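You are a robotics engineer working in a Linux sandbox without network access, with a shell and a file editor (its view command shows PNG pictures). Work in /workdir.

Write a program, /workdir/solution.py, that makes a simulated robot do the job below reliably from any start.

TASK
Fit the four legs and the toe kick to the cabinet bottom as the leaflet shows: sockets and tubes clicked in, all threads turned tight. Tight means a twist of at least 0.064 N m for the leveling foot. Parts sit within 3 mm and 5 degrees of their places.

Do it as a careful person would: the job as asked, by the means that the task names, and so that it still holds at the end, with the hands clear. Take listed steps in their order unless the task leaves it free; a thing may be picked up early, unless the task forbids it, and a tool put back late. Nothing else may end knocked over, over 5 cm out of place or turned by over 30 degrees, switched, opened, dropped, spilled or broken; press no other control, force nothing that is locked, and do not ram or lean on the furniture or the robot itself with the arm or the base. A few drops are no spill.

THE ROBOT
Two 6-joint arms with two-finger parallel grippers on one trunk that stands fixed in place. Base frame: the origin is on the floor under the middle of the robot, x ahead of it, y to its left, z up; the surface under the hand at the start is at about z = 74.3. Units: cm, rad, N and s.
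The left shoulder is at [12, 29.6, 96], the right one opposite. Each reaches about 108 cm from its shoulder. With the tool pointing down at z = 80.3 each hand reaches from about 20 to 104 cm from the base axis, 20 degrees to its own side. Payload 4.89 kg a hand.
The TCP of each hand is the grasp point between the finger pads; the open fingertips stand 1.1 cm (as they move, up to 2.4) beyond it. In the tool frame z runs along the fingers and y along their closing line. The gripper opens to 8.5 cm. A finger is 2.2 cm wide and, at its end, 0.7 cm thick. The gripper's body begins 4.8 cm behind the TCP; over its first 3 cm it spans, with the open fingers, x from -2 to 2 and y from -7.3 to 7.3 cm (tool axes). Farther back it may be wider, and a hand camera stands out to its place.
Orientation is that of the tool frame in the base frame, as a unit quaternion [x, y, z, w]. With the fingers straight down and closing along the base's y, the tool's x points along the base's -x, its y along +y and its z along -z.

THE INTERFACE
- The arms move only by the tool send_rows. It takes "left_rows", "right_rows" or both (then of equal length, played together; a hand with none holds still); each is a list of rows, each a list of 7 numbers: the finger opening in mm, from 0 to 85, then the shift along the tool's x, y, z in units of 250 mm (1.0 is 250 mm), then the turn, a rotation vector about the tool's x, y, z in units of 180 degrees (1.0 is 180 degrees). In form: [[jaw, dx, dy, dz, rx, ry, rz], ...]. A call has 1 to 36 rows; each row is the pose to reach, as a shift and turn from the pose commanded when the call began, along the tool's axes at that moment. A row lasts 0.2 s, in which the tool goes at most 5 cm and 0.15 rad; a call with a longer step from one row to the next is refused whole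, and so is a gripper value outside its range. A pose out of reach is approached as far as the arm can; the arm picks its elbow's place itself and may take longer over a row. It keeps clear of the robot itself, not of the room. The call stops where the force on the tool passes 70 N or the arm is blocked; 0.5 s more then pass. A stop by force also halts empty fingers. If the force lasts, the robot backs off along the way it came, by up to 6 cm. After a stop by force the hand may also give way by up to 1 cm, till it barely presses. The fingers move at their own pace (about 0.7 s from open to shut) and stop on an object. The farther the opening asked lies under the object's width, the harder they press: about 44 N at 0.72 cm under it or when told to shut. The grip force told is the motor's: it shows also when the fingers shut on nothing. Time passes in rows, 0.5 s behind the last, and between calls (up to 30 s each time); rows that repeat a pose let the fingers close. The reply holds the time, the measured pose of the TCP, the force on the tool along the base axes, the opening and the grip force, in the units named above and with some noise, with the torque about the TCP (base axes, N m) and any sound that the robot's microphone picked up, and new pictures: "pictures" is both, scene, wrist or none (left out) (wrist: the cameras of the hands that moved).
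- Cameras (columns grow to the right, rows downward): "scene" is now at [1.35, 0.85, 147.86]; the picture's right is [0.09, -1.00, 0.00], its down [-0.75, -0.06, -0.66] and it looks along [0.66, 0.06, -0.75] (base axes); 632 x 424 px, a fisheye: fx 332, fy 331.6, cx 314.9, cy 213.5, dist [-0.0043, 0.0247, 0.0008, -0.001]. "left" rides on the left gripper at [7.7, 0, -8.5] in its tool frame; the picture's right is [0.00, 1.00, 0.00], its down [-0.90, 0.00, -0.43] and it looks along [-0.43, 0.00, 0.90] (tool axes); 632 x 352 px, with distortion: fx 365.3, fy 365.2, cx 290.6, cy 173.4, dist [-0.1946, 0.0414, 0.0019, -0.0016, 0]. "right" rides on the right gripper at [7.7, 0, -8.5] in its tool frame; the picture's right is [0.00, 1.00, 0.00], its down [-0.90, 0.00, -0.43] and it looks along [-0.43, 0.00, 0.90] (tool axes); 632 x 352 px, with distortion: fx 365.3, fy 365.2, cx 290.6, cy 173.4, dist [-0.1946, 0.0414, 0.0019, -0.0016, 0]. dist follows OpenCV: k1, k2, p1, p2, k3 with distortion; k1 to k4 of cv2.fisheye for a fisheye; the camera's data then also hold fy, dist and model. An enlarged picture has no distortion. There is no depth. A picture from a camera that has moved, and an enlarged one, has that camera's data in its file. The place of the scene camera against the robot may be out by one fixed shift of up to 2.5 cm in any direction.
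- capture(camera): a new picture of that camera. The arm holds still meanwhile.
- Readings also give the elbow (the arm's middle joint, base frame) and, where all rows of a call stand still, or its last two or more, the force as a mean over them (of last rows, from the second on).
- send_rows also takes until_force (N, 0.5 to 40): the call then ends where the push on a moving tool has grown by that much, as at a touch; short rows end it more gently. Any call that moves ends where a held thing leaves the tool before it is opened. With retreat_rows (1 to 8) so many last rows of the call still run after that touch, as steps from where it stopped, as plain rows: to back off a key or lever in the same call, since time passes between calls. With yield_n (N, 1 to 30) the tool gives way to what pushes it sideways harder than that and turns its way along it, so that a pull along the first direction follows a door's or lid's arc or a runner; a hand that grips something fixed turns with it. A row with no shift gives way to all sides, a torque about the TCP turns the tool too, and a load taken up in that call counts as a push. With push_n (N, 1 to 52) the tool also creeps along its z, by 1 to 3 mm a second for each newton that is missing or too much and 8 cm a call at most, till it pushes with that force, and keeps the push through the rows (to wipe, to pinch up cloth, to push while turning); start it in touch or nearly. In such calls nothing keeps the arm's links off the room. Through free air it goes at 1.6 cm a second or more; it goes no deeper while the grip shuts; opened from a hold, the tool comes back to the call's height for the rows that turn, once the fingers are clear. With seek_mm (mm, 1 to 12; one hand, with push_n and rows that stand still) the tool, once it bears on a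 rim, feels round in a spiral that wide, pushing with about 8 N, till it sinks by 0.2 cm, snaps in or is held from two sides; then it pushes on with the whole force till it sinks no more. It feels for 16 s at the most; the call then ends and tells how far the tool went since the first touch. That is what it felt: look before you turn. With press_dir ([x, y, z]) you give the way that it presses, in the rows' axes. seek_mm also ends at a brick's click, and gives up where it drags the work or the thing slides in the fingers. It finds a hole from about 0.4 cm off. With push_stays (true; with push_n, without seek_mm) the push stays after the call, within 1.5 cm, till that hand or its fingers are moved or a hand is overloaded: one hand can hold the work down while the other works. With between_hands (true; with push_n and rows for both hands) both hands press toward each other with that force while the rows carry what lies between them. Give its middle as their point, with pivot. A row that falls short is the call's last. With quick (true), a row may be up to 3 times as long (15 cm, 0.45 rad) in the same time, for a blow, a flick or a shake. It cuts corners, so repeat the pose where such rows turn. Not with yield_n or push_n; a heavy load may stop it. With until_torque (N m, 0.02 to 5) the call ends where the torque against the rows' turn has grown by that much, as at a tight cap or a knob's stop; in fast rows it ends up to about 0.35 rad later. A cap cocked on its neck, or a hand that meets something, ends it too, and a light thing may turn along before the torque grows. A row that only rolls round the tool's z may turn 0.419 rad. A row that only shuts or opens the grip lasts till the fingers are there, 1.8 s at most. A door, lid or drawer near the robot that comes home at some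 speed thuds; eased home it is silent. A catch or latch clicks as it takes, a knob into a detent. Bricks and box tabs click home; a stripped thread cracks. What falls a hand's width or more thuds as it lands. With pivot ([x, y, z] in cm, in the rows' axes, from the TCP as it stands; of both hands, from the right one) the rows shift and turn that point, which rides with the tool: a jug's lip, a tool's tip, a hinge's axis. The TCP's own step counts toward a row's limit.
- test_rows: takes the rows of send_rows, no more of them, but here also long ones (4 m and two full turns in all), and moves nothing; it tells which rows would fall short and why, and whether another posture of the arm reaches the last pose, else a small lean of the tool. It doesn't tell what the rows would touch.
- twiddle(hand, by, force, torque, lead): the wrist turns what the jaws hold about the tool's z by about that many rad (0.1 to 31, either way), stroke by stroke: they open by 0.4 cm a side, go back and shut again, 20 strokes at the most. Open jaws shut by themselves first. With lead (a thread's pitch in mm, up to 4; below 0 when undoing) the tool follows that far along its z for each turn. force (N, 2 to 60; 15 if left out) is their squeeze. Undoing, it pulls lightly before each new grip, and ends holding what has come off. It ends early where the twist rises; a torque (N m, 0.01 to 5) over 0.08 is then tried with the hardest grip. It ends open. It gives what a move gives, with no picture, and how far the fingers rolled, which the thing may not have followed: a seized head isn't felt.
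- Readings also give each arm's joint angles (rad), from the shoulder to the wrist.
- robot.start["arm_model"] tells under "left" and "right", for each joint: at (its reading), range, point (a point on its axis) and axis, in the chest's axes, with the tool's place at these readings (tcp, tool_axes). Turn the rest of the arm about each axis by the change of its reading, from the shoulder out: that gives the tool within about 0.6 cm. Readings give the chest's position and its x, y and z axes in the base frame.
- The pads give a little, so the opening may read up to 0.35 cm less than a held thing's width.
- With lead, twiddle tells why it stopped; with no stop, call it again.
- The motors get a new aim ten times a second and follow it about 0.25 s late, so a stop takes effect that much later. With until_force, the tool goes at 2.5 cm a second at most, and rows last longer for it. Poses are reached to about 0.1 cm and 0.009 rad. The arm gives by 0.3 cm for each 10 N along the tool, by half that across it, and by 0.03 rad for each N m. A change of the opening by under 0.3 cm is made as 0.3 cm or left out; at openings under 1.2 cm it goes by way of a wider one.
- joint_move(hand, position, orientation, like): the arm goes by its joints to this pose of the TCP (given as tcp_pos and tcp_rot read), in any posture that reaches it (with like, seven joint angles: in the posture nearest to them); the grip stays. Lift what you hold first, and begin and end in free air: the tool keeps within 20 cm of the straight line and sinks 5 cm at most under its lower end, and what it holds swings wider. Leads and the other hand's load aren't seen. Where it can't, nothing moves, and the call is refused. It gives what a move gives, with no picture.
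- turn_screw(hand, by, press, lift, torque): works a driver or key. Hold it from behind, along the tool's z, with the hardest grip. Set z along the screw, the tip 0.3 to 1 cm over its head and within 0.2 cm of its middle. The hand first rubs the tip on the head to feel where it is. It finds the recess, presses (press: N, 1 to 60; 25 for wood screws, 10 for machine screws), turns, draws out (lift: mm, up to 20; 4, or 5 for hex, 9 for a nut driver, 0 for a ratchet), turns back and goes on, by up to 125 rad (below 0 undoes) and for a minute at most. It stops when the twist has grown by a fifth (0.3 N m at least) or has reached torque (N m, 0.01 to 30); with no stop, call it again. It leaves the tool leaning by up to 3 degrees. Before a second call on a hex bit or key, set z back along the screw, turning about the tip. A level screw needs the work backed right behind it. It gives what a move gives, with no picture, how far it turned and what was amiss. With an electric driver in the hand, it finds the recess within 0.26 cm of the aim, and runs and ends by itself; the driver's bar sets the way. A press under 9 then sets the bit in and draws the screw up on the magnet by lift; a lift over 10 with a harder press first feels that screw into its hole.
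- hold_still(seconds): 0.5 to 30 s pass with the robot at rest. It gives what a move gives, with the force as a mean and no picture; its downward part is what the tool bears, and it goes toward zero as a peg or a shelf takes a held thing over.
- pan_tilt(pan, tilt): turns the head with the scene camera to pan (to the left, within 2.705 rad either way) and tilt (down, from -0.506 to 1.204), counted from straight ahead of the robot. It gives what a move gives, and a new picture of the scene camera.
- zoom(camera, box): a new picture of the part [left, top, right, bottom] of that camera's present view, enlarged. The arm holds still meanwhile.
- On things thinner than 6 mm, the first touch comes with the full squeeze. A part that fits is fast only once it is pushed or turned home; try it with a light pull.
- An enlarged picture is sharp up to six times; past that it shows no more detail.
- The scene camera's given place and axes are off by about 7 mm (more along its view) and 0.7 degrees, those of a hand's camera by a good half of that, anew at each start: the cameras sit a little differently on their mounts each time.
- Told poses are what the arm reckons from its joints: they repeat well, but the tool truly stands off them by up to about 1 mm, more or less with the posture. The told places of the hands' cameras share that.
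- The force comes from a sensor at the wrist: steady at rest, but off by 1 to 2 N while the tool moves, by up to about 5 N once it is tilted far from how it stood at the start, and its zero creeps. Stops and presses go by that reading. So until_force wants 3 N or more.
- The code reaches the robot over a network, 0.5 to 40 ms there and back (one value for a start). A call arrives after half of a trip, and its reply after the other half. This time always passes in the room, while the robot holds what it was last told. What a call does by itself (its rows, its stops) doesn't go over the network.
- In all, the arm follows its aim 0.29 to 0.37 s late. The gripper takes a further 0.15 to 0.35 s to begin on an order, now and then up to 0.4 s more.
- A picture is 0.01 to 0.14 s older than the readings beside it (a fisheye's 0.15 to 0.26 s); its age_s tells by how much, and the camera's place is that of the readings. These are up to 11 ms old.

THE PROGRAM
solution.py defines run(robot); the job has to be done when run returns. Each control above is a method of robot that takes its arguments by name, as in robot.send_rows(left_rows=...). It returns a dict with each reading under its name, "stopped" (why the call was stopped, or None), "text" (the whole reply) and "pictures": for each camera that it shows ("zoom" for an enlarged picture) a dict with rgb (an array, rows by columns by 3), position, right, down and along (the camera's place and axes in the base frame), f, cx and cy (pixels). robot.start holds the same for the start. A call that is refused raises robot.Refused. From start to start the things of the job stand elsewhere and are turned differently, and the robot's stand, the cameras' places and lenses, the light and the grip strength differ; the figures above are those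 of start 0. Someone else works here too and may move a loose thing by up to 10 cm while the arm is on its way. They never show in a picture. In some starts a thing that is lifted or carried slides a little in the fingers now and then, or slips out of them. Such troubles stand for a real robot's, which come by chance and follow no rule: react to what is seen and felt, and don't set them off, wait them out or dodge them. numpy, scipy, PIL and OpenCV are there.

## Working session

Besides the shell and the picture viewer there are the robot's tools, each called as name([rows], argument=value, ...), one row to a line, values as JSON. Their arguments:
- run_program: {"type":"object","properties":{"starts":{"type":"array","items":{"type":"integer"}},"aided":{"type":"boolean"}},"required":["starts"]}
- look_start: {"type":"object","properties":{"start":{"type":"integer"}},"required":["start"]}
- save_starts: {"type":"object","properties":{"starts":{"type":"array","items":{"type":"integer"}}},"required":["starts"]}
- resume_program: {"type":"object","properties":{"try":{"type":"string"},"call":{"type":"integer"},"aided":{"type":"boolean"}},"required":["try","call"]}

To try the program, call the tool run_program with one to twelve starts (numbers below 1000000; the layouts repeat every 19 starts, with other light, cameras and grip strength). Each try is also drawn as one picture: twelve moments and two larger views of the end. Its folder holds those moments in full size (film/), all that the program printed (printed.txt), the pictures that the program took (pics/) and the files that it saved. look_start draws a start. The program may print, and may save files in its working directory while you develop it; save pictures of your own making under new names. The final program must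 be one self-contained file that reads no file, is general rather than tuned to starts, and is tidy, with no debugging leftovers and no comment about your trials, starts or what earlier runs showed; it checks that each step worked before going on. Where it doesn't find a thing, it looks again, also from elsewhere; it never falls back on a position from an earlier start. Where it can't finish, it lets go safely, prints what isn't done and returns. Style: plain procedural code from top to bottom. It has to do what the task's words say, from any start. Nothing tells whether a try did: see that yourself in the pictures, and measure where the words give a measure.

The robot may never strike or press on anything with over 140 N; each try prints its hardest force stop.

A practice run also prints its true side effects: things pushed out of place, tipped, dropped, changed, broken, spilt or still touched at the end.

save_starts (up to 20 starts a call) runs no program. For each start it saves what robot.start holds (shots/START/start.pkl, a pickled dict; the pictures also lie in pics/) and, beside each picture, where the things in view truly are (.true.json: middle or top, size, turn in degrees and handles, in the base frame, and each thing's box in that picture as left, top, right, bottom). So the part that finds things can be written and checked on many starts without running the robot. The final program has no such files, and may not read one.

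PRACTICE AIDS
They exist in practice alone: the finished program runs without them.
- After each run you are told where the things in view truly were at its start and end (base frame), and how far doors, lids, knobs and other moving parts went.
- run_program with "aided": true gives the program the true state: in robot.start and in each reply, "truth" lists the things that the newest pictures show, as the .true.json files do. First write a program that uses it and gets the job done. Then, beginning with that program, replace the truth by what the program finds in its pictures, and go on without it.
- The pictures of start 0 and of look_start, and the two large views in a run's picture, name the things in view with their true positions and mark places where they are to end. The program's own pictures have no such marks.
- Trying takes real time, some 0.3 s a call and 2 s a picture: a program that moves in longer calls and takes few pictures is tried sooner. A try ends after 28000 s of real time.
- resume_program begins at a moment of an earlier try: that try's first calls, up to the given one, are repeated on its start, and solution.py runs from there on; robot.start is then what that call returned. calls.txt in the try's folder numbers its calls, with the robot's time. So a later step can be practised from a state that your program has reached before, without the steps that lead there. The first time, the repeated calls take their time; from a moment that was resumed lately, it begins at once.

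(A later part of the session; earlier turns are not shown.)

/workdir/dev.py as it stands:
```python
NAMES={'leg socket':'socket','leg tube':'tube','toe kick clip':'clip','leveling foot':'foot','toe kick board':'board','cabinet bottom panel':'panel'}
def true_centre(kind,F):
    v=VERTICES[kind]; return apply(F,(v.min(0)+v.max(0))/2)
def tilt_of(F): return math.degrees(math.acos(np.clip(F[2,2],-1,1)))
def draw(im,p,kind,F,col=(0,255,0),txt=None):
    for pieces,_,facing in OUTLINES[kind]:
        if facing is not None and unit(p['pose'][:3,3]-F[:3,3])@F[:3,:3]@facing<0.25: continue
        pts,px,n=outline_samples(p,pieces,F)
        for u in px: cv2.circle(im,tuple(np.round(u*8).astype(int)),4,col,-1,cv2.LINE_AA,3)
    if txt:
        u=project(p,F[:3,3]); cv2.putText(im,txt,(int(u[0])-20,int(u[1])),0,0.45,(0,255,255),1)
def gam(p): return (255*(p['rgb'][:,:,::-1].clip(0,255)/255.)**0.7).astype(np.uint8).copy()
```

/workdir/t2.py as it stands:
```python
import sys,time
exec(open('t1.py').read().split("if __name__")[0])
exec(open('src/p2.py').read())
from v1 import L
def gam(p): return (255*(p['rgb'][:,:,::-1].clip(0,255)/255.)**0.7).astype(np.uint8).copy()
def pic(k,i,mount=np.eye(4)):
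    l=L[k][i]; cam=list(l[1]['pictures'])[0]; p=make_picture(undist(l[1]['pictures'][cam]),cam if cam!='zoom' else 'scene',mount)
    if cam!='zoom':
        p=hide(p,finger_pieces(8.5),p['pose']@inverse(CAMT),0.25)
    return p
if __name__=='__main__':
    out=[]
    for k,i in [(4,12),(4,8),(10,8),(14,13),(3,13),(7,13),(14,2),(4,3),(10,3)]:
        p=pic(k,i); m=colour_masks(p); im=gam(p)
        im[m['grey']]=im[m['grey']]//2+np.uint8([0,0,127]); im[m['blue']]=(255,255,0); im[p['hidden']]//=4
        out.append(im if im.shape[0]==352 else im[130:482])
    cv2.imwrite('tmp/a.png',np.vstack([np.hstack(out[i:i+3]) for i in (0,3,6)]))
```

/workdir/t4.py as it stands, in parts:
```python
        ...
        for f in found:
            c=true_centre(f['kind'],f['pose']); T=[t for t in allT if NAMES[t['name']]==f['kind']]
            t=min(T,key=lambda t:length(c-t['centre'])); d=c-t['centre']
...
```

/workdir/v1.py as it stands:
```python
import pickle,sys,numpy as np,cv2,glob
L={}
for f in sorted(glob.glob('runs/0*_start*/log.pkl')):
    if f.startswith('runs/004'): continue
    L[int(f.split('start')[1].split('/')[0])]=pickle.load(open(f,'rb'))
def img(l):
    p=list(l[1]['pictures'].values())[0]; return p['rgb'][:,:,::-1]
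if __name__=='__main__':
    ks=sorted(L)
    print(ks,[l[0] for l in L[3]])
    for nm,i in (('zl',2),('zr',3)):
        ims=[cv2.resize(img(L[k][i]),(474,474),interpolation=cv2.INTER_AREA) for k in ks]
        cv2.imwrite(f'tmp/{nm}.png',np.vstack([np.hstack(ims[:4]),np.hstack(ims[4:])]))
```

```bash
cd /workdir; sed -i "s/NAMES\[t\['name'\]\]/NAMES.get(t['name'])/g" t4.py; time python3 t4.py; python3 - <<'E'
from v1 import *
for k in (3,10):
    print({str({kk:v for kk,v in t.items() if kk in('name','centre','size','yaw')}) for l in L[k] for t in l[1]['truth'] if not any(w in t['name'] for w in ('socket','tube','clip','leveling','panel','board'))})
E
```

```text
3 2 foot [105.39  70.38  75.96] [17.89 87.18  0.26] dy 0 dt 27 e 0.66 c 0.54 seen 1.00 pale 1.69
3 2 foot [106.23  59.91  75.95] [18.73 76.71  0.25] dy 0 dt 30 e 0.53 c 0.51 seen 1.00 pale 1.54
3 2 foot [101.77  51.27  76.53] [14.27 68.07  0.83] dy 0 dt 90 e 0.56 c 0.60 seen 1.00 pale 1.60
3 2 foot [95.94 29.41 76.54] [ 8.44 46.21  0.84] dy 0 dt 82 e 0.46 c 0.70 seen 1.00 pale 1.75
3 2 tube [72.56 67.69 75.64] [ 0.56  0.09 -0.06] dy 2 dt 2 e 0.62 c 0.79 seen 1.00 pale 0.83
3 2 foot [102.07  31.08  75.81] [14.57 47.88  0.11] dy 0 dt 50 e 0.30 c 0.60 seen 0.81 pale 1.81
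3 2 foot [95.73 23.91 75.72] [ 8.23 40.71  0.02] dy 0 dt 150 e 0.42 c 0.53 seen 0.98 pale 1.71
3 2 foot [105.27  25.75  75.82] [17.77 42.55  0.12] dy 0 dt 51 e 0.37 c 0.54 seen 0.99 pale 1.76
3 2 foot [99.28 65.79 75.82] [11.78 82.59  0.12] dy 0 dt 64 e 0.34 c 0.58 seen 0.92 pale 1.40
3 2 foot [105.64  65.13  75.95] [18.14 81.93  0.25] dy 0 dt 22 e 0.50 c 0.55 seen 0.91 pale 1.59
3 2 foot [100.17  55.57  76.54] [12.67 72.37  0.84] dy 0 dt 87 e 0.46 c 0.61 seen 0.89 pale 1.47
3 3 clip [ 50.89 -32.04  75.18] [-0.51  0.06 -0.02] dy -0 dt 1 e 0.94 c 0.97 seen 1.00 pale 1.12
3 3 foot [94.92 12.99 76.53] [ 7.42 29.79  0.83] dy 0 dt 96 e 0.38 c 0.55 seen 0.94 pale 2.17
3 3 foot [ 59.48 -30.76  75.91] [-0.62  0.24  0.21] dy 0 dt 1 e 0.94 c 0.98 seen 1.00 pale 1.69
3 3 foot [96.22  0.99 75.81] [ 8.72 17.79  0.11] dy 0 dt 56 e 0.44 c 0.64 seen 1.00 pale 2.13
3 3 foot [100.19  11.65  75.81] [12.69 28.45  0.11] dy 0 dt 42 e 0.32 c 0.57 seen 0.94 pale 2.19
3 3 foot [91.78  6.45 76.53] [ 4.28 23.25  0.83] dy 0 dt 77 e 0.36 c 0.62 seen 0.99 pale 2.11
3 3 foot [89.07 -7.76 75.94] [1.57 9.04 0.24] dy 0 dt 30 e 0.50 c 0.55 seen 1.00 pale 2.03
3 3 foot [ 67.07 -17.86  75.95] [-0.43  0.04  0.25] dy 0 dt -3 e 0.80 c 0.79 seen 1.00 pale 1.77
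3 3 foot [89.64 -2.29 75.82] [ 2.14 14.51  0.12] dy 0 dt 50 e 0.55 c 0.52 seen 1.00 pale 2.01
3 3 foot [101.63   1.03  76.52] [14.13 17.83  0.82] dy 0 dt 92 e 0.47 c 0.61 seen 0.80 pale 2.21
3 3 foot [105.5   16.23  75.81] [18.   33.03  0.11] dy 0 dt 46 e 0.44 c 0.46 seen 0.79 pale 2.17
3 3 foot [103.44 -10.42  76.54] [15.94  6.38  0.84] dy 0 dt 89 e 0.68 c 0.62 seen 1.00 pale 2.11
3 3 tube [94.61  0.48 75.69] [  9.71 -18.32  -0.01] dy -104 dt -2 e 0.29 c 0.55 seen 0.64 pale 0.96
3 3 foot [95.78 -9.46 76.54] [8.28 7.34 0.84] dy 0 dt 89 e 0.77 c 0.77 seen 0.90 pale 2.12
3 3 foot [108.65   8.02  75.73] [21.15 24.82  0.03] dy 0 dt 169 e 0.39 c 0.49 seen 1.00 pale 2.20
3 3 tube [110.62  -6.15  75.69] [ 25.72 -24.95  -0.01] dy -168 dt -0 e 0.53 c 0.56 seen 1.00 pale 1.03
3 4 foot [93.34 10.8  76.54] [ 5.84 27.6   0.84] dy 0 dt 87 e 0.26 c 0.56 seen 1.00 pale 1.59
3 4 foot [94.5  18.11 75.81] [ 7.   34.91  0.11] dy 0 dt 45 e 0.35 c 0.55 seen 0.94 pale 1.58
3 4 foot [93.5   2.44 76.53] [ 6.   19.24  0.83] dy 0 dt 92 e 0.27 c 0.59 seen 0.83 pale 1.53
3 4 socket [43.71 18.66 76.49] [-23.29 -19.54   0.69] dy -3 dt 109 e 0.45 c 0.71 seen 0.74 pale 0.52
3 4 foot [102.67  -4.63  75.81] [15.17 12.17  0.11] dy 0 dt 47 e 0.60 c 0.60 seen 0.69 pale 1.54
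3 4 foot [96.03 21.25 75.73] [ 8.53 38.05  0.03] dy 0 dt 131 e 0.41 c 0.40 seen 0.71 pale 1.57
3 4 tube [44.39 23.26 75.71] [-11.41 -22.64   0.01] dy -62 dt -0 e 0.54 c 0.96 seen 0.50 pale 0.87
3 4 foot [100.15   8.83  75.96] [12.65 25.63  0.26] dy 0 dt 26 e 0.51 c 0.67 seen 0.66 pale 1.60
3 4 foot [94.88 26.45 75.82] [ 7.38 43.25  0.12] dy 0 dt 30 e 0.26 c 0.70 seen 0.49 pale 1.54
3 5 foot [93.75 11.76 75.83] [ 6.25 28.56  0.13] dy 0 dt 56 e 0.38 c 0.49 seen 1.00 pale 1.83
3 5 foot [95.86 19.41 75.74] [ 8.36 36.21  0.04] dy 0 dt 163 e 0.40 c 0.53 seen 0.94 pale 1.80
3 5 foot [97.43 -0.54 75.81] [ 9.93 16.26  0.11] dy 0 dt 59 e 0.40 c 0.64 seen 1.00 pale 1.77
3 5 foot [94.83  7.17 76.55] [ 7.33 23.97  0.85] dy 0 dt 104 e 0.28 c 0.58 seen 0.98 pale 1.79
3 5 foot [88.82 -5.48 75.94] [ 1.32 11.32  0.24] dy 0 dt 19 e 0.50 c 0.56 seen 1.00 pale 1.74
3 5 tube [108.15  10.97  75.72] [23.25 -7.83  0.02] dy -175 dt 0 e 0.46 c 0.40 seen 0.88 pale 1.03
3 5 foot [89.64 -0.98 75.74] [ 2.14 15.82  0.04] dy 0 dt 19 e 0.45 c 0.56 seen 0.87 pale 1.71
3 5 foot [94.46 16.18 75.82] [ 6.96 32.98  0.12] dy 0 dt 56 e 0.28 c 0.54 seen 0.82 pale 1.73
3 5 foot [109.72  20.39  75.96] [22.22 37.19  0.26] dy 0 dt 18 e 0.51 c 0.42 seen 0.88 pale 1.78
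3 5 foot [ 97.79 -11.85  76.55] [10.29  4.95  0.85] dy 0 dt 74 e 0.86 c 0.69 seen 0.73 pale 1.76
3 6 foot [92.38  7.39 76.53] [ 4.88 24.19  0.83] dy 0 dt 84 e 0.25 c 0.67 seen 0.96 pale 1.58
3 6 socket [52.   55.28 75.79] [-0.3  -0.52 -0.01] dy -5 dt 6 e 0.72 c 0.61 seen 0.52 pale 0.55
3 6 tube [84.95 18.35 75.69] [ 0.05 -0.45 -0.01] dy -175 dt 0 e 0.51 c 0.86 seen 0.80 pale 0.77
3 6 foot [92.07  1.95 76.53] [ 4.57 18.75  0.83] dy 0 dt 81 e 0.30 c 0.76 seen 0.60 pale 1.50
3 6 foot [94.55 22.28 75.96] [ 7.05 39.08  0.26] dy 0 dt 12 e 0.63 c 0.75 seen 0.55 pale 1.63
3 7 socket [75.17 39.15 75.77] [-0.33 -0.15 -0.03] dy -1 dt 180 e 0.80 c 0.78 seen 1.00 pale 0.72
3 7 foot [95.05 30.17 75.95] [ 7.55 46.97  0.25] dy 0 dt 32 e 0.27 c 0.75 seen 0.86 pale 1.69
3 7 tube [68.14 38.23 78.3 ] [12.34 -7.67  2.6 ] dy 175 dt 90 e 0.52 c 0.68 seen 0.47 pale 0.64
3 8 foot [99.24 61.6  76.53] [11.74 78.4   0.83] dy 0 dt 95 e 0.30 c 0.56 seen 0.97 pale 1.55
3 8 foot [99.97 55.91 76.54] [12.47 72.71  0.84] dy 0 dt 93 e 0.29 c 0.56 seen 0.93 pale 1.50
3 8 foot [100.7   50.23  76.54] [13.2  67.03  0.84] dy 0 dt 91 e 0.44 c 0.71 seen 0.95 pale 1.56
3 8 foot [97.11 29.48 75.73] [ 9.61 46.28  0.03] dy 0 dt 164 e 0.29 c 0.66 seen 0.76 pale 1.65
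3 8 tube [76.22 41.01 78.3 ] [-6.48 -9.49  2.6 ] dy 63 dt -85 e 0.77 c 0.72 seen 0.51 pale 0.66
3 8 foot [99.88 30.12 75.81] [12.38 46.92  0.11] dy 0 dt 77 e 0.30 c 0.91 seen 0.52 pale 1.61
3 9 socket [75.8  39.25 75.71] [ 0.3  -0.05 -0.09] dy -7 dt 3 e 0.55 c 0.90 seen 1.00 pale 0.70
3 9 foot [ 69.39 -14.52  76.53] [1.89 3.38 0.83] dy 0 dt 44 e 0.49 c 0.61 seen 0.69 pale 1.17
3 9 foot [93.67 20.4  75.82] [ 6.17 37.2   0.12] dy 0 dt 65 e 0.56 c 0.61 seen 0.65 pale 1.58
3 10 foot [90.84  5.   76.53] [ 3.34 21.8   0.83] dy 0 dt 86 e 0.42 c 0.65 seen 1.00 pale 1.69
3 10 foot [96.81 29.11 75.74] [ 9.31 45.91  0.04] dy 0 dt 166 e 0.39 c 0.62 seen 1.00 pale 1.64
3 10 socket [75.85 39.39 75.66] [ 0.35  0.09 -0.14] dy -7 dt 3 e 0.51 c 0.84 seen 1.00 pale 0.58
3 10 tube [53.66 51.61 75.69] [-2.14  5.71 -0.01] dy 113 dt 0 e 0.28 c 0.55 seen 1.00 pale 0.69
3 10 foot [93.89 21.3  75.97] [ 6.39 38.1   0.27] dy 0 dt 44 e 0.47 c 0.60 seen 0.90 pale 1.62
3 10 foot [92.72  1.72 75.97] [ 5.22 18.52  0.27] dy 0 dt 33 e 0.23 c 0.77 seen 0.82 pale 1.64
3 10 foot [101.95  25.58  75.82] [14.45 42.38  0.12] dy 0 dt 52 e 0.36 c 0.60 seen 0.83 pale 1.28
3 10 foot [103.78  32.82  76.58] [16.28 49.62  0.88] dy 0 dt 68 e 0.67 c 0.69 seen 0.59 pale 1.39
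3 11 socket [43.54  2.67 76.49] [-23.46 -35.53   0.69] dy -7 dt 110 e 0.68 c 0.76 seen 0.74 pale 0.54
3 12 socket [ 68.49 -32.02  76.43] [  1.49 -70.22   0.63] dy 11 dt 108 e 0.42 c 0.80 seen 0.92 pale 0.81
3 12 foot [ 68.41 -18.69  76.53] [ 0.91 -0.79  0.83] dy 0 dt 27 e 0.70 c 0.82 seen 0.72 pale 1.47
3 14 foot [93.68  3.14 76.53] [ 6.18 19.94  0.83] dy 0 dt 95 e 0.43 c 0.67 seen 0.88 pale 2.13
3 14 foot [96.87 -9.93 76.54] [9.37 6.87 0.84] dy 0 dt 80 e 0.62 c 0.69 seen 0.92 pale 2.07
3 14 tube [85.27 18.3  75.69] [ 0.37 -0.5  -0.01] dy 179 dt 1 e 0.66 c 0.78 seen 0.89 pale 1.10
3 14 foot [90.79 -8.96 76.53] [3.29 7.84 0.83] dy 0 dt 99 e 0.41 c 0.54 seen 0.89 pale 2.02
3 14 foot [90.43 -3.31 75.82] [ 2.93 13.49  0.12] dy 0 dt 59 e 0.39 c 0.52 seen 1.00 pale 2.05
4 2 foot [106.4   29.14  75.73] [27.5  36.94 -0.77] dy 0 dt 66 e 0.34 c 0.52 seen 1.00 pale 1.77
4 2 foot [113.98  69.72  76.54] [35.08 77.52  0.04] dy 0 dt 2 e 0.47 c 0.61 seen 1.00 pale 1.68
4 2 foot [112.97  52.84  75.72] [34.07 60.64 -0.78] dy 0 dt 75 e 0.42 c 0.61 seen 1.00 pale 1.59
4 2 foot [106.31  23.09  75.72] [27.41 30.89 -0.78] dy 0 dt 75 e 0.46 c 0.57 seen 1.00 pale 1.77
4 2 tube [82.6  38.19 75.69] [-0.3   0.29 -0.01] dy 180 dt 2 e 0.49 c 0.85 seen 1.00 pale 0.75
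4 2 foot [116.24  35.97  76.54] [37.34 43.77  0.04] dy 0 dt 5 e 0.38 c 0.53 seen 1.00 pale 1.88
4 2 foot [104.98  34.39  76.54] [26.08 42.19  0.04] dy 0 dt -4 e 0.39 c 0.66 seen 0.98 pale 1.78
4 2 foot [116.15  65.77  75.94] [37.25 73.57 -0.56] dy 0 dt -66 e 0.54 c 0.53 seen 1.00 pale 1.69
4 2 foot [109.2   66.14  75.82] [30.3  73.94 -0.68] dy 0 dt -26 e 0.39 c 0.66 seen 0.77 pale 1.47
4 2 foot [117.3   56.73  75.82] [38.4  64.53 -0.68] dy 0 dt -47 e 0.44 c 0.54 seen 1.00 pale 1.61
4 2 foot [109.48  57.15  76.53] [30.58 64.95  0.03] dy 0 dt -12 e 0.31 c 0.54 seen 0.97 pale 1.52
4 3 foot [105.13  12.81  76.54] [26.23 20.61  0.04] dy 0 dt 8 e 0.32 c 0.56 seen 1.00 pale 2.12
4 3 foot [107.85   6.21  75.81] [28.95 14.01 -0.69] dy 0 dt -35 e 0.44 c 0.61 seen 1.00 pale 2.16
4 3 foot [112.63  17.88  76.54] [33.73 25.68  0.04] dy 0 dt 2 e 0.38 c 0.52 seen 0.92 pale 2.08
4 3 foot [100.87  -3.64  76.52] [21.97  4.16  0.02] dy 0 dt 1 e 0.50 c 0.61 seen 1.00 pale 2.04
4 3 foot [104.2    5.8   75.73] [25.3  13.6  -0.77] dy 0 dt 44 e 0.40 c 0.62 seen 0.83 pale 2.12
4 3 foot [100.03   0.84  75.95] [21.13  8.64 -0.55] dy 0 dt -64 e 0.40 c 0.62 seen 0.95 pale 2.11
4 3 foot [115.36  -4.75  76.53] [36.46  3.05  0.03] dy 0 dt 1 e 0.64 c 0.61 seen 1.00 pale 2.18
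4 3 foot [106.91  -4.13  76.55] [28.01  3.67  0.05] dy 0 dt 0 e 0.70 c 0.73 seen 0.67 pale 2.16
4 3 foot [114.84   6.59  76.52] [35.94 14.39  0.02] dy 0 dt 3 e 0.46 c 0.65 seen 0.86 pale 2.25
4 4 foot [103.27  13.16  76.53] [24.37 20.96  0.03] dy 0 dt -5 e 0.24 c 0.59 seen 1.00 pale 1.55
4 4 foot [104.     7.54  76.52] [25.1  15.34  0.02] dy 0 dt 2 e 0.28 c 0.67 seen 0.98 pale 1.57
4 4 socket [53.04 17.36 75.75] [-23.76 -30.14  -0.05] dy -8 dt 1 e 0.52 c 0.79 seen 0.76 pale 0.78
4 4 foot [104.77  21.81  75.82] [25.87 29.61 -0.68] dy 0 dt -60 e 0.25 c 0.60 seen 0.71 pale 1.57
4 4 tube [54.25 24.01 75.71] [-11.85 -22.09   0.01] dy -121 dt 0 e 0.53 c 0.91 seen 0.60 pale 0.75
4 4 foot [113.66   0.29  75.82] [34.76  8.09 -0.68] dy 0 dt -15 e 0.55 c 0.78 seen 0.77 pale 1.58
4 5 foot [102.64  15.81  76.53] [23.74 23.61  0.03] dy 0 dt -16 e 0.34 c 0.57 seen 1.00 pale 1.77
4 5 foot [107.92   4.72  75.81] [29.02 12.52 -0.69] dy 0 dt -36 e 0.39 c 0.64 seen 0.98 pale 1.76
4 5 tube [82.81 38.15 75.71] [-0.09  0.25  0.01] dy -179 dt 1 e 0.43 c 0.85 seen 1.00 pale 0.78
4 5 foot [103.85  21.77  75.94] [24.95 29.57 -0.56] dy 0 dt -58 e 0.62 c 0.66 seen 0.90 pale 1.71
4 5 socket [84.21 42.33 76.46] [-1.29 -2.07  0.66] dy 19 dt 112 e 0.49 c 0.55 seen 0.59 pale 0.49
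4 5 foot [98.95 -1.07 75.93] [20.05  6.73 -0.57] dy 0 dt -73 e 0.45 c 0.57 seen 1.00 pale 1.71
4 5 foot [99.3   3.61 75.96] [20.4  11.41 -0.54] dy 0 dt -72 e 0.42 c 0.55 seen 0.88 pale 1.69
4 5 foot [102.1   12.33  76.53] [23.2  20.13  0.03] dy 0 dt -12 e 0.20 c 0.69 seen 0.91 pale 1.70
4 5 foot [114.8   14.99  75.98] [35.9  22.79 -0.52] dy 0 dt -45 e 0.51 c 0.65 seen 0.81 pale 1.66
4 5 tube [104.16   6.57  75.68] [  9.26 -33.63  -0.02] dy 176 dt 1 e 0.20 c 0.63 seen 0.54 pale 0.82
4 5 foot [108.36  -6.61  76.56] [29.46  1.19  0.06] dy 0 dt -13 e 0.76 c 0.72 seen 0.77 pale 1.72
4 6 foot [104.36   7.56  75.95] [25.46 15.36 -0.55] dy 0 dt -19 e 0.27 c 0.62 seen 1.00 pale 1.60
4 6 tube [82.84 38.26 75.72] [-0.06  0.36  0.02] dy -180 dt 0 e 0.57 c 0.79 seen 0.88 pale 0.74
4 6 foot [100.42   2.79  75.94] [21.52 10.59 -0.56] dy 0 dt -60 e 0.42 c 0.57 seen 0.78 pale 1.58
4 7 socket [85.06 44.21 75.69] [-0.44 -0.19 -0.11] dy 1 dt 179 e 0.74 c 0.83 seen 1.00 pale 0.74
4 7 foot [105.02  34.11  76.53] [26.12 41.91  0.03] dy 0 dt 4 e 0.70 c 0.86 seen 0.65 pale 1.70
4 7 tube [78.09 46.39 78.3 ] [-4.81  8.49  2.6 ] dy -162 dt 84 e 0.87 c 0.69 seen 0.53 pale 0.70
4 8 socket [76.61 47.08 75.75] [-0.19 -0.42 -0.05] dy -2 dt 180 e 0.74 c 0.90 seen 0.56 pale 0.73
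4 9 tube [82.72 38.17 75.66] [-0.18  0.27 -0.04] dy -178 dt 4 e 0.47 c 0.87 seen 1.00 pale 0.80
4 9 foot [106.2   34.33  76.54] [27.3  42.13  0.04] dy 0 dt -8 e 0.59 c 0.72 seen 0.86 pale 1.66
4 9 foot [103.86  32.87  76.54] [24.96 40.67  0.04] dy 0 dt -8 e 0.28 c 0.56 seen 0.45 pale 1.53
4 10 tube [70.36 60.03 75.57] [ 0.06  0.53 -0.13] dy 1 dt -0 e 0.61 c 0.50 seen 0.99 pale 0.85
4 10 foot [105.02  26.02  76.53] [26.12 33.82  0.03] dy 0 dt -3 e 0.32 c 0.59 seen 1.00 pale 1.71
4 10 foot [104.28  33.28  76.54] [25.38 41.08  0.04] dy 0 dt -6 e 0.42 c 0.63 seen 0.95 pale 1.73
4 10 tube [85.64 41.41 75.71] [2.74 3.51 0.01] dy -100 dt -1 e 0.39 c 0.66 seen 0.73 pale 0.78
4 10 tube [95.01 40.09 75.59] [ 0.11 -0.11 -0.11] dy 13 dt -4 e 0.64 c 0.63 seen 1.00 pale 0.60
4 10 socket [71.19 68.48 75.67] [-0.11  0.78 -0.13] dy -12 dt 8 e 0.62 c 0.69 seen 0.88 pale 0.70
4 10 foot [102.6   20.83  75.81] [23.7  28.63 -0.69] dy 0 dt -54 e 0.37 c 0.57 seen 0.88 pale 1.65
4 10 socket [98.06 51.9  75.74] [ 0.06  0.2  -0.06] dy -7 dt 1 e 0.74 c 0.77 seen 0.76 pale 0.53
4 10 foot [99.64  2.57 75.96] [20.74 10.37 -0.54] dy 0 dt -69 e 0.40 c 0.48 seen 1.00 pale 1.65
4 10 foot [99.4  -0.17 75.94] [20.5   7.63 -0.56] dy 0 dt -69 e 0.40 c 0.46 seen 0.64 pale 1.63
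4 10 foot [80.65 -7.2  75.81] [ 1.75  0.6  -0.69] dy 0 dt -41 e 0.46 c 0.88 seen 0.48 pale 1.28
4 10 foot [106.71  29.34  75.76] [27.81 37.14 -0.74] dy 0 dt 76 e 0.40 c 0.59 seen 0.52 pale 1.17
4 10 foot [115.4   30.3   75.99] [36.5  38.1  -0.51] dy 0 dt -72 e 0.33 c 0.63 seen 0.62 pale 1.15
4 11 tube [54.2   2.01 75.71] [-11.9  -44.09   0.01] dy -121 dt -0 e 0.33 c 0.65 seen 1.00 pale 0.78
4 11 socket [53.03 -3.94 75.75] [-23.77 -51.44  -0.05] dy -8 dt 1 e 0.42 c 0.77 seen 0.63 pale 0.83
4 11 socket [81.28 39.26 75.74] [-4.22 -5.14 -0.06] dy -2 dt 0 e 0.90 c 0.84 seen 0.53 pale 0.61
4 13 foot [102.15  -3.92  75.83] [23.25  3.88 -0.67] dy 0 dt -12 e 0.41 c 0.82 seen 0.47 pale 1.98
4 14 foot [105.15  -5.78  76.52] [26.25  2.02  0.02] dy 0 dt 2 e 0.38 c 0.65 seen 0.98 pale 1.99
4 14 foot [100.47  -2.03  75.95] [21.57  5.77 -0.55] dy 0 dt -45 e 0.46 c 0.52 seen 1.00 pale 1.98
6 2 socket [74.36 35.76 75.74] [-0.04 -0.04 -0.06] dy -6 dt 3 e 0.70 c 0.90 seen 1.00 pale 0.74
6 2 foot [114.04  54.15  76.54] [20.64 76.25  0.84] dy 0 dt 90 e 0.51 c 0.57 seen 1.00 pale 1.74
6 2 foot [101.16   6.1   76.54] [ 7.76 28.2   0.84] dy 0 dt 83 e 0.43 c 0.65 seen 1.00 pale 1.82
6 2 foot [112.56  43.65  75.72] [19.16 65.75  0.02] dy 0 dt 162 e 0.38 c 0.54 seen 1.00 pale 1.64
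6 2 foot [112.11  36.1   76.53] [18.71 58.2   0.83] dy 0 dt 90 e 0.58 c 0.58 seen 1.00 pale 1.69
6 2 foot [110.83   8.05  75.81] [17.43 30.15  0.11] dy 0 dt 57 e 0.38 c 0.59 seen 0.98 pale 1.84
6 2 foot [106.94  16.11  76.51] [13.54 38.21  0.81] dy 0 dt 89 e 0.44 c 0.66 seen 1.00 pale 1.84
6 2 foot [102.57  14.66  75.73] [ 9.17 36.76  0.03] dy 0 dt 167 e 0.40 c 0.66 seen 0.99 pale 1.81
6 2 foot [117.11  46.29  75.95] [23.71 68.39  0.25] dy 0 dt 19 e 0.47 c 0.53 seen 0.93 pale 1.67
6 2 foot [112.97  12.27  75.82] [19.57 34.37  0.12] dy 0 dt 54 e 0.40 c 0.53 seen 0.98 pale 1.84
6 2 foot [102.67   9.56  75.73] [ 9.27 31.66  0.03] dy 0 dt 157 e 0.34 c 0.68 seen 0.83 pale 1.75
< truncated lines 157-514 >
...08  76.53] [35.11 30.28  0.83] dy 0 dt 93 e 0.37 c 0.53 seen 0.80 pale 1.80
14 2 foot [101.56  49.76  75.72] [33.16 65.96  0.02] dy 0 dt 160 e 0.44 c 0.57 seen 1.00 pale 1.59
14 2 foot [106.36  47.04  75.95] [37.96 63.24  0.25] dy 0 dt 20 e 0.51 c 0.51 seen 0.97 pale 1.63
14 2 foot [102.52  42.57  75.72] [34.12 58.77  0.02] dy 0 dt 161 e 0.48 c 0.72 seen 0.77 pale 1.70
14 2 foot [98.76 54.3  76.52] [30.36 70.5   0.82] dy 0 dt 84 e 0.29 c 0.59 seen 0.94 pale 1.48
14 3 foot [93.08 -1.12 76.53] [24.68 15.08  0.83] dy 0 dt 87 e 0.36 c 0.54 seen 1.00 pale 2.02
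14 3 foot [ 98.36 -13.02  75.82] [15.26 17.28  0.12] dy 0 dt 62 e 0.44 c 0.63 seen 1.00 pale 1.97
14 3 foot [100.88  -2.34  75.94] [17.78 27.96  0.24] dy 0 dt 24 e 0.33 c 0.55 seen 0.93 pale 2.04
14 3 foot [92.93 -7.35 76.53] [ 9.83 22.95  0.83] dy 0 dt 72 e 0.34 c 0.64 seen 0.99 pale 1.93
14 3 foot [ 92.57 -21.4   75.95] [9.47 8.9  0.25] dy 0 dt 28 e 0.47 c 0.55 seen 1.00 pale 1.90
14 3 foot [ 92.1  -16.06  75.95] [ 9.   14.24  0.25] dy 0 dt 26 e 0.48 c 0.55 seen 0.99 pale 1.92
14 3 foot [92.08  2.54 75.81] [23.68 18.74  0.11] dy 0 dt 30 e 0.56 c 0.53 seen 0.58 pale 1.93
14 3 tube [ 97.04 -12.38  75.68] [ 27.44 -45.98  -0.02] dy 63 dt -3 e 0.40 c 0.66 seen 0.47 pale 0.94
14 3 foot [ 99.73 -23.4   76.52] [16.63  6.9   0.82] dy 0 dt 83 e 0.75 c 0.73 seen 1.00 pale 2.06
14 3 missed foot [83.1, -30.3, 75.7]
14 4 foot [94.66 -3.55 76.56] [11.56 26.75  0.86] dy 0 dt 97 e 0.29 c 0.60 seen 0.94 pale 1.65
14 4 foot [92.3   6.9  76.53] [23.9  23.1   0.83] dy 0 dt 82 e 0.23 c 0.60 seen 0.92 pale 1.52
14 4 foot [ 94.27 -12.72  76.55] [11.17 17.58  0.85] dy 0 dt 101 e 0.38 c 0.66 seen 1.00 pale 1.60
14 4 foot [ 51.83 -13.2   75.92] [-0.27 -0.2   0.22] dy 0 dt 13 e 0.90 c 0.89 seen 0.65 pale 1.49
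14 4 socket [43.62 12.11 76.49] [-11.48 -24.79   0.69] dy 2 dt 110 e 0.58 c 0.80 seen 0.51 pale 0.52
14 4 foot [92.89 13.43 76.54] [24.49 29.63  0.84] dy 0 dt 119 e 0.40 c 0.73 seen 0.75 pale 1.42
14 4 foot [93.73  3.   76.54] [25.33 19.2   0.84] dy 0 dt 116 e 0.32 c 0.60 seen 0.81 pale 1.55
14 5 foot [92.72 -2.74 76.55] [24.32 13.46  0.85] dy 0 dt 70 e 0.31 c 0.58 seen 1.00 pale 1.77
14 5 foot [93.92  5.32 76.55] [25.52 21.52  0.85] dy 0 dt 90 e 0.35 c 0.59 seen 1.00 pale 1.65
14 5 foot [ 95.02 -11.08  76.56] [11.92 19.22  0.86] dy 0 dt 97 e 0.43 c 0.63 seen 0.90 pale 1.77
14 5 foot [91.48  2.32 75.94] [23.08 18.52  0.24] dy 0 dt 22 e 0.36 c 0.60 seen 0.87 pale 1.67
14 5 socket [79.86 31.46 75.73] [-0.64 -0.14 -0.07] dy -1 dt 180 e 0.57 c 0.66 seen 0.53 pale 0.49
14 5 foot [ 96.26 -22.42  75.72] [13.16  7.88  0.02] dy 0 dt 164 e 0.63 c 0.74 seen 0.75 pale 1.74
14 5 foot [ 65.22 -33.93  76.56] [ 0.92 -4.03  0.86] dy 0 dt 37 e 0.53 c 0.57 seen 0.47 pale 1.50
14 5 foot [ 91.2  -15.26  75.97] [ 8.1  15.04  0.27] dy 0 dt 21 e 0.49 c 0.54 seen 0.71 pale 1.72
14 5 foot [93.75 -7.18 75.83] [10.65 23.12  0.13] dy 0 dt 59 e 0.31 c 0.86 seen 0.56 pale 1.65
14 5 foot [106.73   5.29  75.84] [23.63 35.59  0.14] dy 0 dt 62 e 0.54 c 0.63 seen 0.78 pale 1.67
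14 5 foot [106.6   -7.12  75.85] [23.5  23.18  0.15] dy 0 dt 68 e 0.47 c 0.64 seen 0.49 pale 1.67
14 6 foot [93.13 -6.38 76.53] [10.03 23.92  0.83] dy 0 dt 77 e 0.42 c 0.72 seen 0.97 pale 1.51
14 6 foot [ 69.17 -16.93  75.73] [ 0.77 -0.73  0.03] dy 0 dt 175 e 0.98 c 0.96 seen 0.59 pale 1.28
14 6 foot [93.36  9.04 75.71] [24.96 25.24  0.01] dy 0 dt 139 e 0.62 c 0.71 seen 0.74 pale 1.47
14 7 socket [54.67 36.81 75.71] [-0.43 -0.09 -0.09] dy -0 dt 179 e 0.84 c 0.82 seen 1.00 pale 0.62
14 7 socket [75.65 60.16 75.75] [ 5.35 16.76 -0.05] dy -20 dt 1 e 0.39 c 0.55 seen 0.47 pale 0.77
14 8 socket [69.95 42.87 75.77] [-0.35 -0.53 -0.03] dy -0 dt 179 e 0.76 c 0.79 seen 1.00 pale 0.76
14 9 foot [92.42  6.44 76.54] [24.02 22.64  0.84] dy 0 dt 85 e 0.37 c 0.67 seen 0.83 pale 1.48
14 9 foot [93.56  3.05 75.83] [25.16 19.25  0.13] dy 0 dt 20 e 0.40 c 0.79 seen 0.52 pale 1.44
14 10 foot [92.96 -5.84 76.53] [ 9.86 24.46  0.83] dy 0 dt 84 e 0.36 c 0.64 seen 0.93 pale 1.51
14 10 foot [94.42 15.76 75.74] [26.02 31.96  0.04] dy 0 dt 169 e 0.37 c 0.59 seen 1.00 pale 1.55
14 10 foot [ 69.99 -16.67  75.73] [ 1.59 -0.47  0.03] dy 0 dt 175 e 0.98 c 0.96 seen 0.50 pale 1.37
14 10 foot [101.45  18.93  76.56] [33.05 35.13  0.86] dy 0 dt 69 e 0.63 c 0.65 seen 0.90 pale 1.60
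14 10 foot [ 95.51 -11.09  75.72] [12.41 19.21  0.02] dy 0 dt 158 e 0.37 c 0.66 seen 0.77 pale 1.45
14 10 foot [92.3   8.23 75.81] [23.9  24.43  0.11] dy 0 dt 45 e 0.24 c 0.71 seen 0.85 pale 1.51
14 10 foot [104.45  12.57  76.52] [36.05 28.77  0.82] dy 0 dt 92 e 0.50 c 0.61 seen 0.79 pale 1.47
14 10 foot [61.9  64.8  76.57] [ 9.8  77.8   0.87] dy 0 dt 20 e 0.50 c 0.74 seen 0.66 pale 2.20
14 11 socket [43.51 -4.35 76.49] [-11.59 -41.25   0.69] dy -4 dt 109 e 0.42 c 0.65 seen 0.99 pale 0.51
14 11 foot [92.29 15.07 76.54] [23.89 31.27  0.84] dy 0 dt 63 e 0.46 c 0.74 seen 0.53 pale 1.46
14 11 foot [44.98 -7.08 75.81] [-7.12  5.92  0.11] dy 0 dt 5 e 0.19 c 0.66 seen 0.54 pale 1.02
14 11 foot [90.71  8.87 75.81] [22.31 25.07  0.11] dy 0 dt 55 e 0.41 c 0.40 seen 0.76 pale 1.45
14 13 foot [43.   12.34 75.81] [-9.1  25.34  0.11] dy 0 dt -6 e 0.50 c 0.65 seen 0.58 pale 2.40
14 14 foot [ 93.89 -12.34  76.53] [10.79 17.96  0.83] dy 0 dt 78 e 0.34 c 0.63 seen 1.00 pale 1.84
14 14 foot [ 93.92 -22.86  76.51] [10.82  7.44  0.81] dy 0 dt 94 e 0.44 c 0.60 seen 1.00 pale 1.79
14 14 foot [ 92.75 -18.37  75.82] [ 9.65 11.93  0.12] dy 0 dt 38 e 0.37 c 0.55 seen 1.00 pale 1.80
14 14 foot [92.26 11.67 75.95] [23.86 27.87  0.25] dy 0 dt 30 e 0.34 c 0.66 seen 0.48 pale 1.69
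14 14 foot [ 98.99 -22.28  76.54] [15.89  8.02  0.84] dy 0 dt 93 e 0.70 c 0.66 seen 0.70 pale 1.92
15 2 foot [104.95  59.99  75.96] [34.65 76.99  0.26] dy 0 dt 27 e 0.63 c 0.54 seen 1.00 pale 1.61
15 2 socket [67.97 35.18 75.73] [-0.23 -0.22 -0.07] dy -7 dt 4 e 0.65 c 0.91 seen 1.00 pale 0.68
15 2 foot [98.41 23.72 76.54] [28.11 40.72  0.84] dy 0 dt 73 e 0.32 c 0.54 seen 1.00 pale 1.71
15 2 foot [105.14  54.9   75.96] [34.84 71.9   0.26] dy 0 dt 23 e 0.45 c 0.54 seen 0.93 pale 1.54
15 2 foot [90.39 20.79 76.53] [20.09 37.79  0.83] dy 0 dt 80 e 0.32 c 0.63 seen 0.99 pale 1.69
15 2 foot [106.13  49.57  75.82] [35.83 66.57  0.12] dy 0 dt 41 e 0.53 c 0.53 seen 1.00 pale 1.54
15 2 foot [92.45 29.96 75.73] [22.15 46.96  0.03] dy 0 dt 162 e 0.42 c 0.61 seen 1.00 pale 1.65
15 2 foot [98.14 32.02 76.52] [27.84 49.02  0.82] dy 0 dt 82 e 0.44 c 0.58 seen 1.00 pale 1.70
15 2 foot [101.53  41.34  76.53] [31.23 58.34  0.83] dy 0 dt 90 e 0.62 c 0.61 seen 1.00 pale 1.52
15 2 foot [100.83  14.45  75.82] [30.53 31.45  0.12] dy 0 dt 48 e 0.40 c 0.59 seen 0.83 pale 1.80
15 2 foot [101.83  28.32  75.82] [31.53 45.32  0.12] dy 0 dt 63 e 0.40 c 0.56 seen 0.97 pale 1.68
15 2 foot [90.98 18.38 75.81] [20.68 35.38  0.11] dy 0 dt 43 e 0.41 c 0.65 seen 0.72 pale 1.66
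15 2 foot [102.7   19.74  76.54] [32.4  36.74  0.84] dy 0 dt 93 e 0.25 c 0.57 seen 0.94 pale 1.74
15 2 foot [90.74 12.91 75.82] [20.44 29.91  0.12] dy 0 dt 55 e 0.43 c 0.68 seen 0.73 pale 1.70
15 2 foot [92.05 24.89 75.73] [21.75 41.89  0.03] dy 0 dt 151 e 0.30 c 0.61 seen 0.67 pale 1.61
15 2 foot [98.7  55.81 75.81] [28.4  72.81  0.11] dy 0 dt 61 e 0.38 c 0.62 seen 0.94 pale 1.39
15 2 foot [100.74  48.97  76.55] [30.44 65.97  0.85] dy 0 dt 104 e 0.36 c 0.58 seen 0.86 pale 1.42
15 3 foot [90.41  2.63 76.53] [20.11 19.63  0.83] dy 0 dt 85 e 0.42 c 0.63 seen 0.94 pale 2.02
15 3 foot [100.22   2.23  76.53] [29.92 19.23  0.83] dy 0 dt 90 e 0.46 c 0.60 seen 1.00 pale 2.09
15 3 foot [89.61 -8.13 76.51] [19.31  8.87  0.81] dy 0 dt 88 e 0.46 c 0.60 seen 1.00 pale 1.94
15 3 foot [88.49 -1.67 75.81] [18.19 15.33  0.11] dy 0 dt 49 e 0.47 c 0.51 seen 0.85 pale 1.98
15 3 foot [107.42  -1.47  75.83] [37.12 15.53  0.13] dy 0 dt 44 e 0.56 c 0.45 seen 1.00 pale 0.93
15 3 foot [103.5   -9.15  76.53] [33.2   7.85  0.83] dy 0 dt 88 e 0.62 c 0.61 seen 1.00 pale 0.95
15 3 foot [95.38 -8.54 76.53] [25.08  8.46  0.83] dy 0 dt 87 e 0.74 c 0.72 seen 0.69 pale 2.04
15 3 foot [95.33  0.93 75.81] [25.03 17.93  0.11] dy 0 dt 46 e 0.32 c 0.55 seen 0.49 pale 0.91
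15 3 foot [88.44 -5.78 75.95] [18.14 11.22  0.25] dy 0 dt 28 e 0.37 c 0.46 seen 0.55 pale 1.94
15 4 foot [90.71  1.93 76.54] [20.41 18.93  0.84] dy 0 dt 100 e 0.31 c 0.64 seen 1.00 pale 1.59
15 4 socket [43.54 12.26 76.49] [ -4.56 -18.34   0.69] dy 3 dt 109 e 0.48 c 0.75 seen 0.71 pale 0.57
15 4 foot [88.95 -5.56 75.82] [18.65 11.44  0.12] dy 0 dt 62 e 0.38 c 0.51 seen 1.00 pale 1.57
15 4 foot [44.29 17.23 75.82] [-5.01 35.93  0.12] dy 0 dt 31 e 0.35 c 0.74 seen 0.49 pale 0.95
15 4 foot [90.33  8.16 76.53] [20.03 25.16  0.83] dy 0 dt 79 e 0.20 c 0.63 seen 0.98 pale 1.51
15 4 foot [97.43 -0.74 76.53] [27.13 16.26  0.83] dy 0 dt 74 e 0.46 c 0.57 seen 0.71 pale 1.63
15 4 socket [102.14 -15.94  76.49] [ 18.64 -55.14   0.69] dy -17 dt 110 e 0.52 c 0.36 seen 0.51 pale 0.81
15 5 foot [95.34  0.53 75.84] [25.04 17.53  0.14] dy 0 dt 59 e 0.37 c 0.65 seen 1.00 pale 1.63
15 5 foot [89.99 20.72 76.54] [19.69 37.72  0.84] dy 0 dt 80 e 0.38 c 0.62 seen 0.80 pale 1.66
15 5 foot [93.04 30.08 75.73] [22.74 47.08  0.03] dy 0 dt 172 e 0.31 c 0.57 seen 1.00 pale 1.66
15 5 foot [89.37  7.83 76.52] [19.07 24.83  0.82] dy 0 dt 68 e 0.41 c 0.69 seen 0.95 pale 1.64
15 5 foot [102.47  24.84  76.54] [32.17 41.84  0.84] dy 0 dt 89 e 0.36 c 0.58 seen 0.84 pale 1.70
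15 5 foot [101.35  31.96  75.83] [31.05 48.96  0.13] dy 0 dt 51 e 0.49 c 0.59 seen 0.84 pale 1.74
15 5 foot [87.61 -1.5  75.83] [17.31 15.5   0.13] dy 0 dt 42 e 0.44 c 0.50 seen 1.00 pale 1.61
15 5 foot [87.65 -5.61 75.94] [17.35 11.39  0.24] dy 0 dt 21 e 0.47 c 0.59 seen 0.79 pale 1.59
15 5 foot [107.6   28.89  75.8 ] [37.3  45.89  0.1 ] dy 0 dt 56 e 0.28 c 0.58 seen 0.94 pale 1.24
15 5 tube [92.6   1.97 75.69] [ 19.5  -25.63  -0.01] dy -5 dt -0 e 0.41 c 0.58 seen 0.48 pale 0.78
15 5 foot [ 96.51 -10.66  76.55] [26.21  6.34  0.85] dy 0 dt 76 e 0.80 c 0.72 seen 0.88 pale 1.62
15 6 foot [90.21  7.52 76.53] [19.91 24.52  0.83] dy 0 dt 84 e 0.50 c 0.64 seen 0.92 pale 1.59
15 6 socket [48.25 30.28 75.76] [ 0.15 -0.32 -0.04] dy 7 dt 5 e 0.55 c 0.79 seen 0.67 pale 0.66
15 6 foot [88.36 -7.12 75.95] [18.06  9.88  0.25] dy 0 dt 32 e 0.51 c 0.62 seen 0.97 pale 1.53
15 6 foot [90.92 12.4  75.83] [20.62 29.4   0.13] dy 0 dt 80 e 0.35 c 0.75 seen 0.61 pale 1.57
15 6 foot [94.96 -8.69 76.54] [24.66  8.31  0.84] dy 0 dt 87 e 0.70 c 0.66 seen 0.85 pale 1.57
15 7 socket [67.61 35.29 75.72] [-0.59 -0.11 -0.08] dy 1 dt 179 e 0.76 c 0.82 seen 1.00 pale 0.67
15 8 socket [82.8  39.29 76.51] [-0.7   0.09  0.71] dy 11 dt 109 e 0.68 c 0.89 seen 0.90 pale 0.63
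15 8 socket [68.02 36.05 75.76] [-0.18  0.65 -0.04] dy -0 dt 180 e 0.73 c 0.88 seen 0.85 pale 0.62
15 8 tube [73.31 27.34 75.7 ] [ 0.21 -0.26 -0.  ] dy 180 dt -0 e 0.54 c 0.81 seen 0.84 pale 0.79
15 8 foot [90.6  23.66 76.54] [20.3  40.66  0.84] dy 0 dt 99 e 0.57 c 0.74 seen 0.48 pale 1.58
15 8 socket [83.56 56.8  75.74] [-0.94 -0.5  -0.06] dy -1 dt 178 e 0.73 c 0.60 seen 0.49 pale 0.60
15 9 foot [90.25 21.22 76.53] [19.95 38.22  0.83] dy 0 dt 90 e 0.51 c 0.67 seen 0.79 pale 1.73
15 9 foot [91.25  5.84 75.71] [20.95 22.84  0.01] dy 0 dt 138 e 0.40 c 0.60 seen 0.75 pale 1.71
15 9 foot [89.21 27.41 75.81] [18.91 44.41  0.11] dy 0 dt 40 e 0.40 c 0.52 seen 0.91 pale 1.62
15 9 foot [99.88 25.61 75.82] [29.58 42.61  0.12] dy 0 dt 65 e 0.49 c 0.61 seen 0.54 pale 1.75
15 9 foot [90.81  2.06 75.96] [20.51 19.06  0.26] dy 0 dt 16 e 0.45 c 0.72 seen 0.49 pale 1.65
15 10 foot [91.25 10.4  76.53] [20.95 27.4   0.83] dy 0 dt 69 e 0.27 c 0.56 seen 1.00 pale 1.86
15 10 foot [92.34 19.15 75.72] [22.04 36.15  0.02] dy 0 dt 171 e 0.37 c 0.60 seen 1.00 pale 1.84
15 10 foot [92.25 29.98 75.72] [21.95 46.98  0.02] dy 0 dt 160 e 0.49 c 0.62 seen 1.00 pale 1.78
15 10 foot [103.62  16.38  75.84] [33.32 33.38  0.14] dy 0 dt 50 e 0.70 c 0.51 seen 0.86 pale 1.78
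15 10 socket [102.6   11.42  76.51] [ 19.1  -27.78   0.71] dy -23 dt 109 e 0.64 c 0.40 seen 0.96 pale 0.76
15 10 foot [87.57 -7.17 75.94] [17.27  9.83  0.24] dy 0 dt 21 e 0.45 c 0.59 seen 0.99 pale 1.61
15 10 foot [91.64 23.15 75.72] [21.34 40.15  0.02] dy 0 dt 156 e 0.37 c 0.64 seen 0.81 pale 1.83
15 10 foot [89.11  7.01 76.54] [18.81 24.01  0.84] dy 0 dt 73 e 0.33 c 0.70 seen 0.75 pale 1.71
15 10 foot [103.72 -10.4   76.48] [33.42  6.6   0.78] dy 0 dt 90 e 0.66 c 0.56 seen 0.75 pale 1.82
15 10 foot [96.6  -8.21 76.56] [26.3   8.79  0.86] dy 0 dt 90 e 0.76 c 0.59 seen 0.69 pale 1.71
15 10 foot [63.67 61.9  75.94] [-6.63 78.9   0.24] dy 0 dt 18 e 0.38 c 0.51 seen 0.57 pale 2.56
15 10 foot [92.36 14.9  75.73] [22.06 31.9   0.03] dy 0 dt 171 e 0.32 c 0.67 seen 0.52 pale 1.69
15 10 foot [96.44 23.37 76.54] [26.14 40.37  0.84] dy 0 dt 83 e 0.26 c 0.68 seen 0.67 pale 1.86
15 11 socket [43.44 -4.25 76.49] [ -4.66 -34.85   0.69] dy -8 dt 109 e 0.62 c 0.72 seen 0.90 pale 0.52
15 11 foot [91.88 20.85 76.53] [21.58 37.85  0.83] dy 0 dt 94 e 0.22 c 0.65 seen 0.69 pale 1.59
15 11 foot [90.78 12.16 76.54] [20.48 29.16  0.84] dy 0 dt 120 e 0.43 c 0.61 seen 0.75 pale 1.53
15 11 tube [73.09 27.63 75.7 ] [-0.01  0.03  0.  ] dy 173 dt -0 e 0.51 c 0.80 seen 0.84 pale 0.74
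15 11 foot [90.76  6.38 76.53] [20.46 23.38  0.83] dy 0 dt 120 e 0.42 c 0.65 seen 0.75 pale 1.46
15 11 foot [90.93  1.57 76.54] [20.63 18.57  0.84] dy 0 dt 117 e 0.37 c 0.74 seen 0.69 pale 1.40
15 11 foot [89.16 27.54 76.54] [18.86 44.54  0.84] dy 0 dt 74 e 0.68 c 0.66 seen 0.67 pale 1.56
15 14 foot [90.39  7.53 76.54] [20.09 24.53  0.84] dy 0 dt 103 e 0.47 c 0.64 seen 0.47 pale 2.10
15 14 foot [96.47 -8.94 75.83] [26.17  8.06  0.13] dy 0 dt 76 e 0.59 c 0.86 seen 0.50 pale 1.28
socket 0 39 mean [ 0.02  0.04 -0.11 -0.4   2.56  0.73  0.63  0.94] sd [0.16 0.17 0.06 3.25 0.91] min [0.56 0.42] maxpale 0.76
socket 1 21 mean [-0.08 -0.03 -0.07  2.54  2.85  0.77  0.65  1.  ] sd [0.22 0.12 0.01 3.44 0.74] min [0.67 0.5 ] maxpale 0.73
tube 0 65 mean [ 0.08  0.02 -0.08 -0.23  0.18  0.72  0.76  0.89] sd [0.15 0.12 0.07 1.6  1.29] min [0.6  0.57] maxpale 0.93
tube 1 28 mean [ 0.04 -0.01 -0.02  0.14 -0.22  0.76  0.81  0.99] sd [0.18 0.12 0.01 1.87 1.36] min [0.68 0.64] maxpale 0.92
clip 0 20 mean [-0.    0.   -0.02 -0.15  1.11  0.91  1.04  0.97] sd [0.1  0.11 0.02 1.48 0.5 ] min [0.76 0.58] maxpale 1.20
clip 1 12 mean [-0.02 -0.04 -0.05  0.24  0.82  0.94  0.99  1.  ] sd [0.29 0.17 0.01 1.06 0.38] min [0.81 0.76] maxpale 1.15
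foot 0 65 mean [-0.   -0.02  0.03  0.    1.93  0.92  1.56  0.89] sd [0.14 0.13 0.08 0.   2.2 ] min [0.67 1.17] maxpale 1.91
foot 1 26 mean [-0.11  0.01  0.1   0.    1.18  0.93  1.7   1.  ] sd [0.23 0.13 0.1  0.   1.16] min [0.68 1.54] maxpale 1.87
{"{'name': 'cabinet leg carton', 'centre': [105.0, 59.0, 79.5], 'size': [22.0, 14.0, 11.0], 'yaw': -83.0}", "{'name': 'leaflet', 'centre': [102.2, 9.7, 87.3], 'size': [42.0, 19.3, 26.5], 'yaw': -95.0}"}
{"{'name': 'leaflet', 'centre': [115.5, 0.1, 87.3], 'size': [42.0, 19.3, 26.5], 'yaw': -89.0}"}
real	2m19.441s
user	2m19.147s
sys	0m0.648s
```

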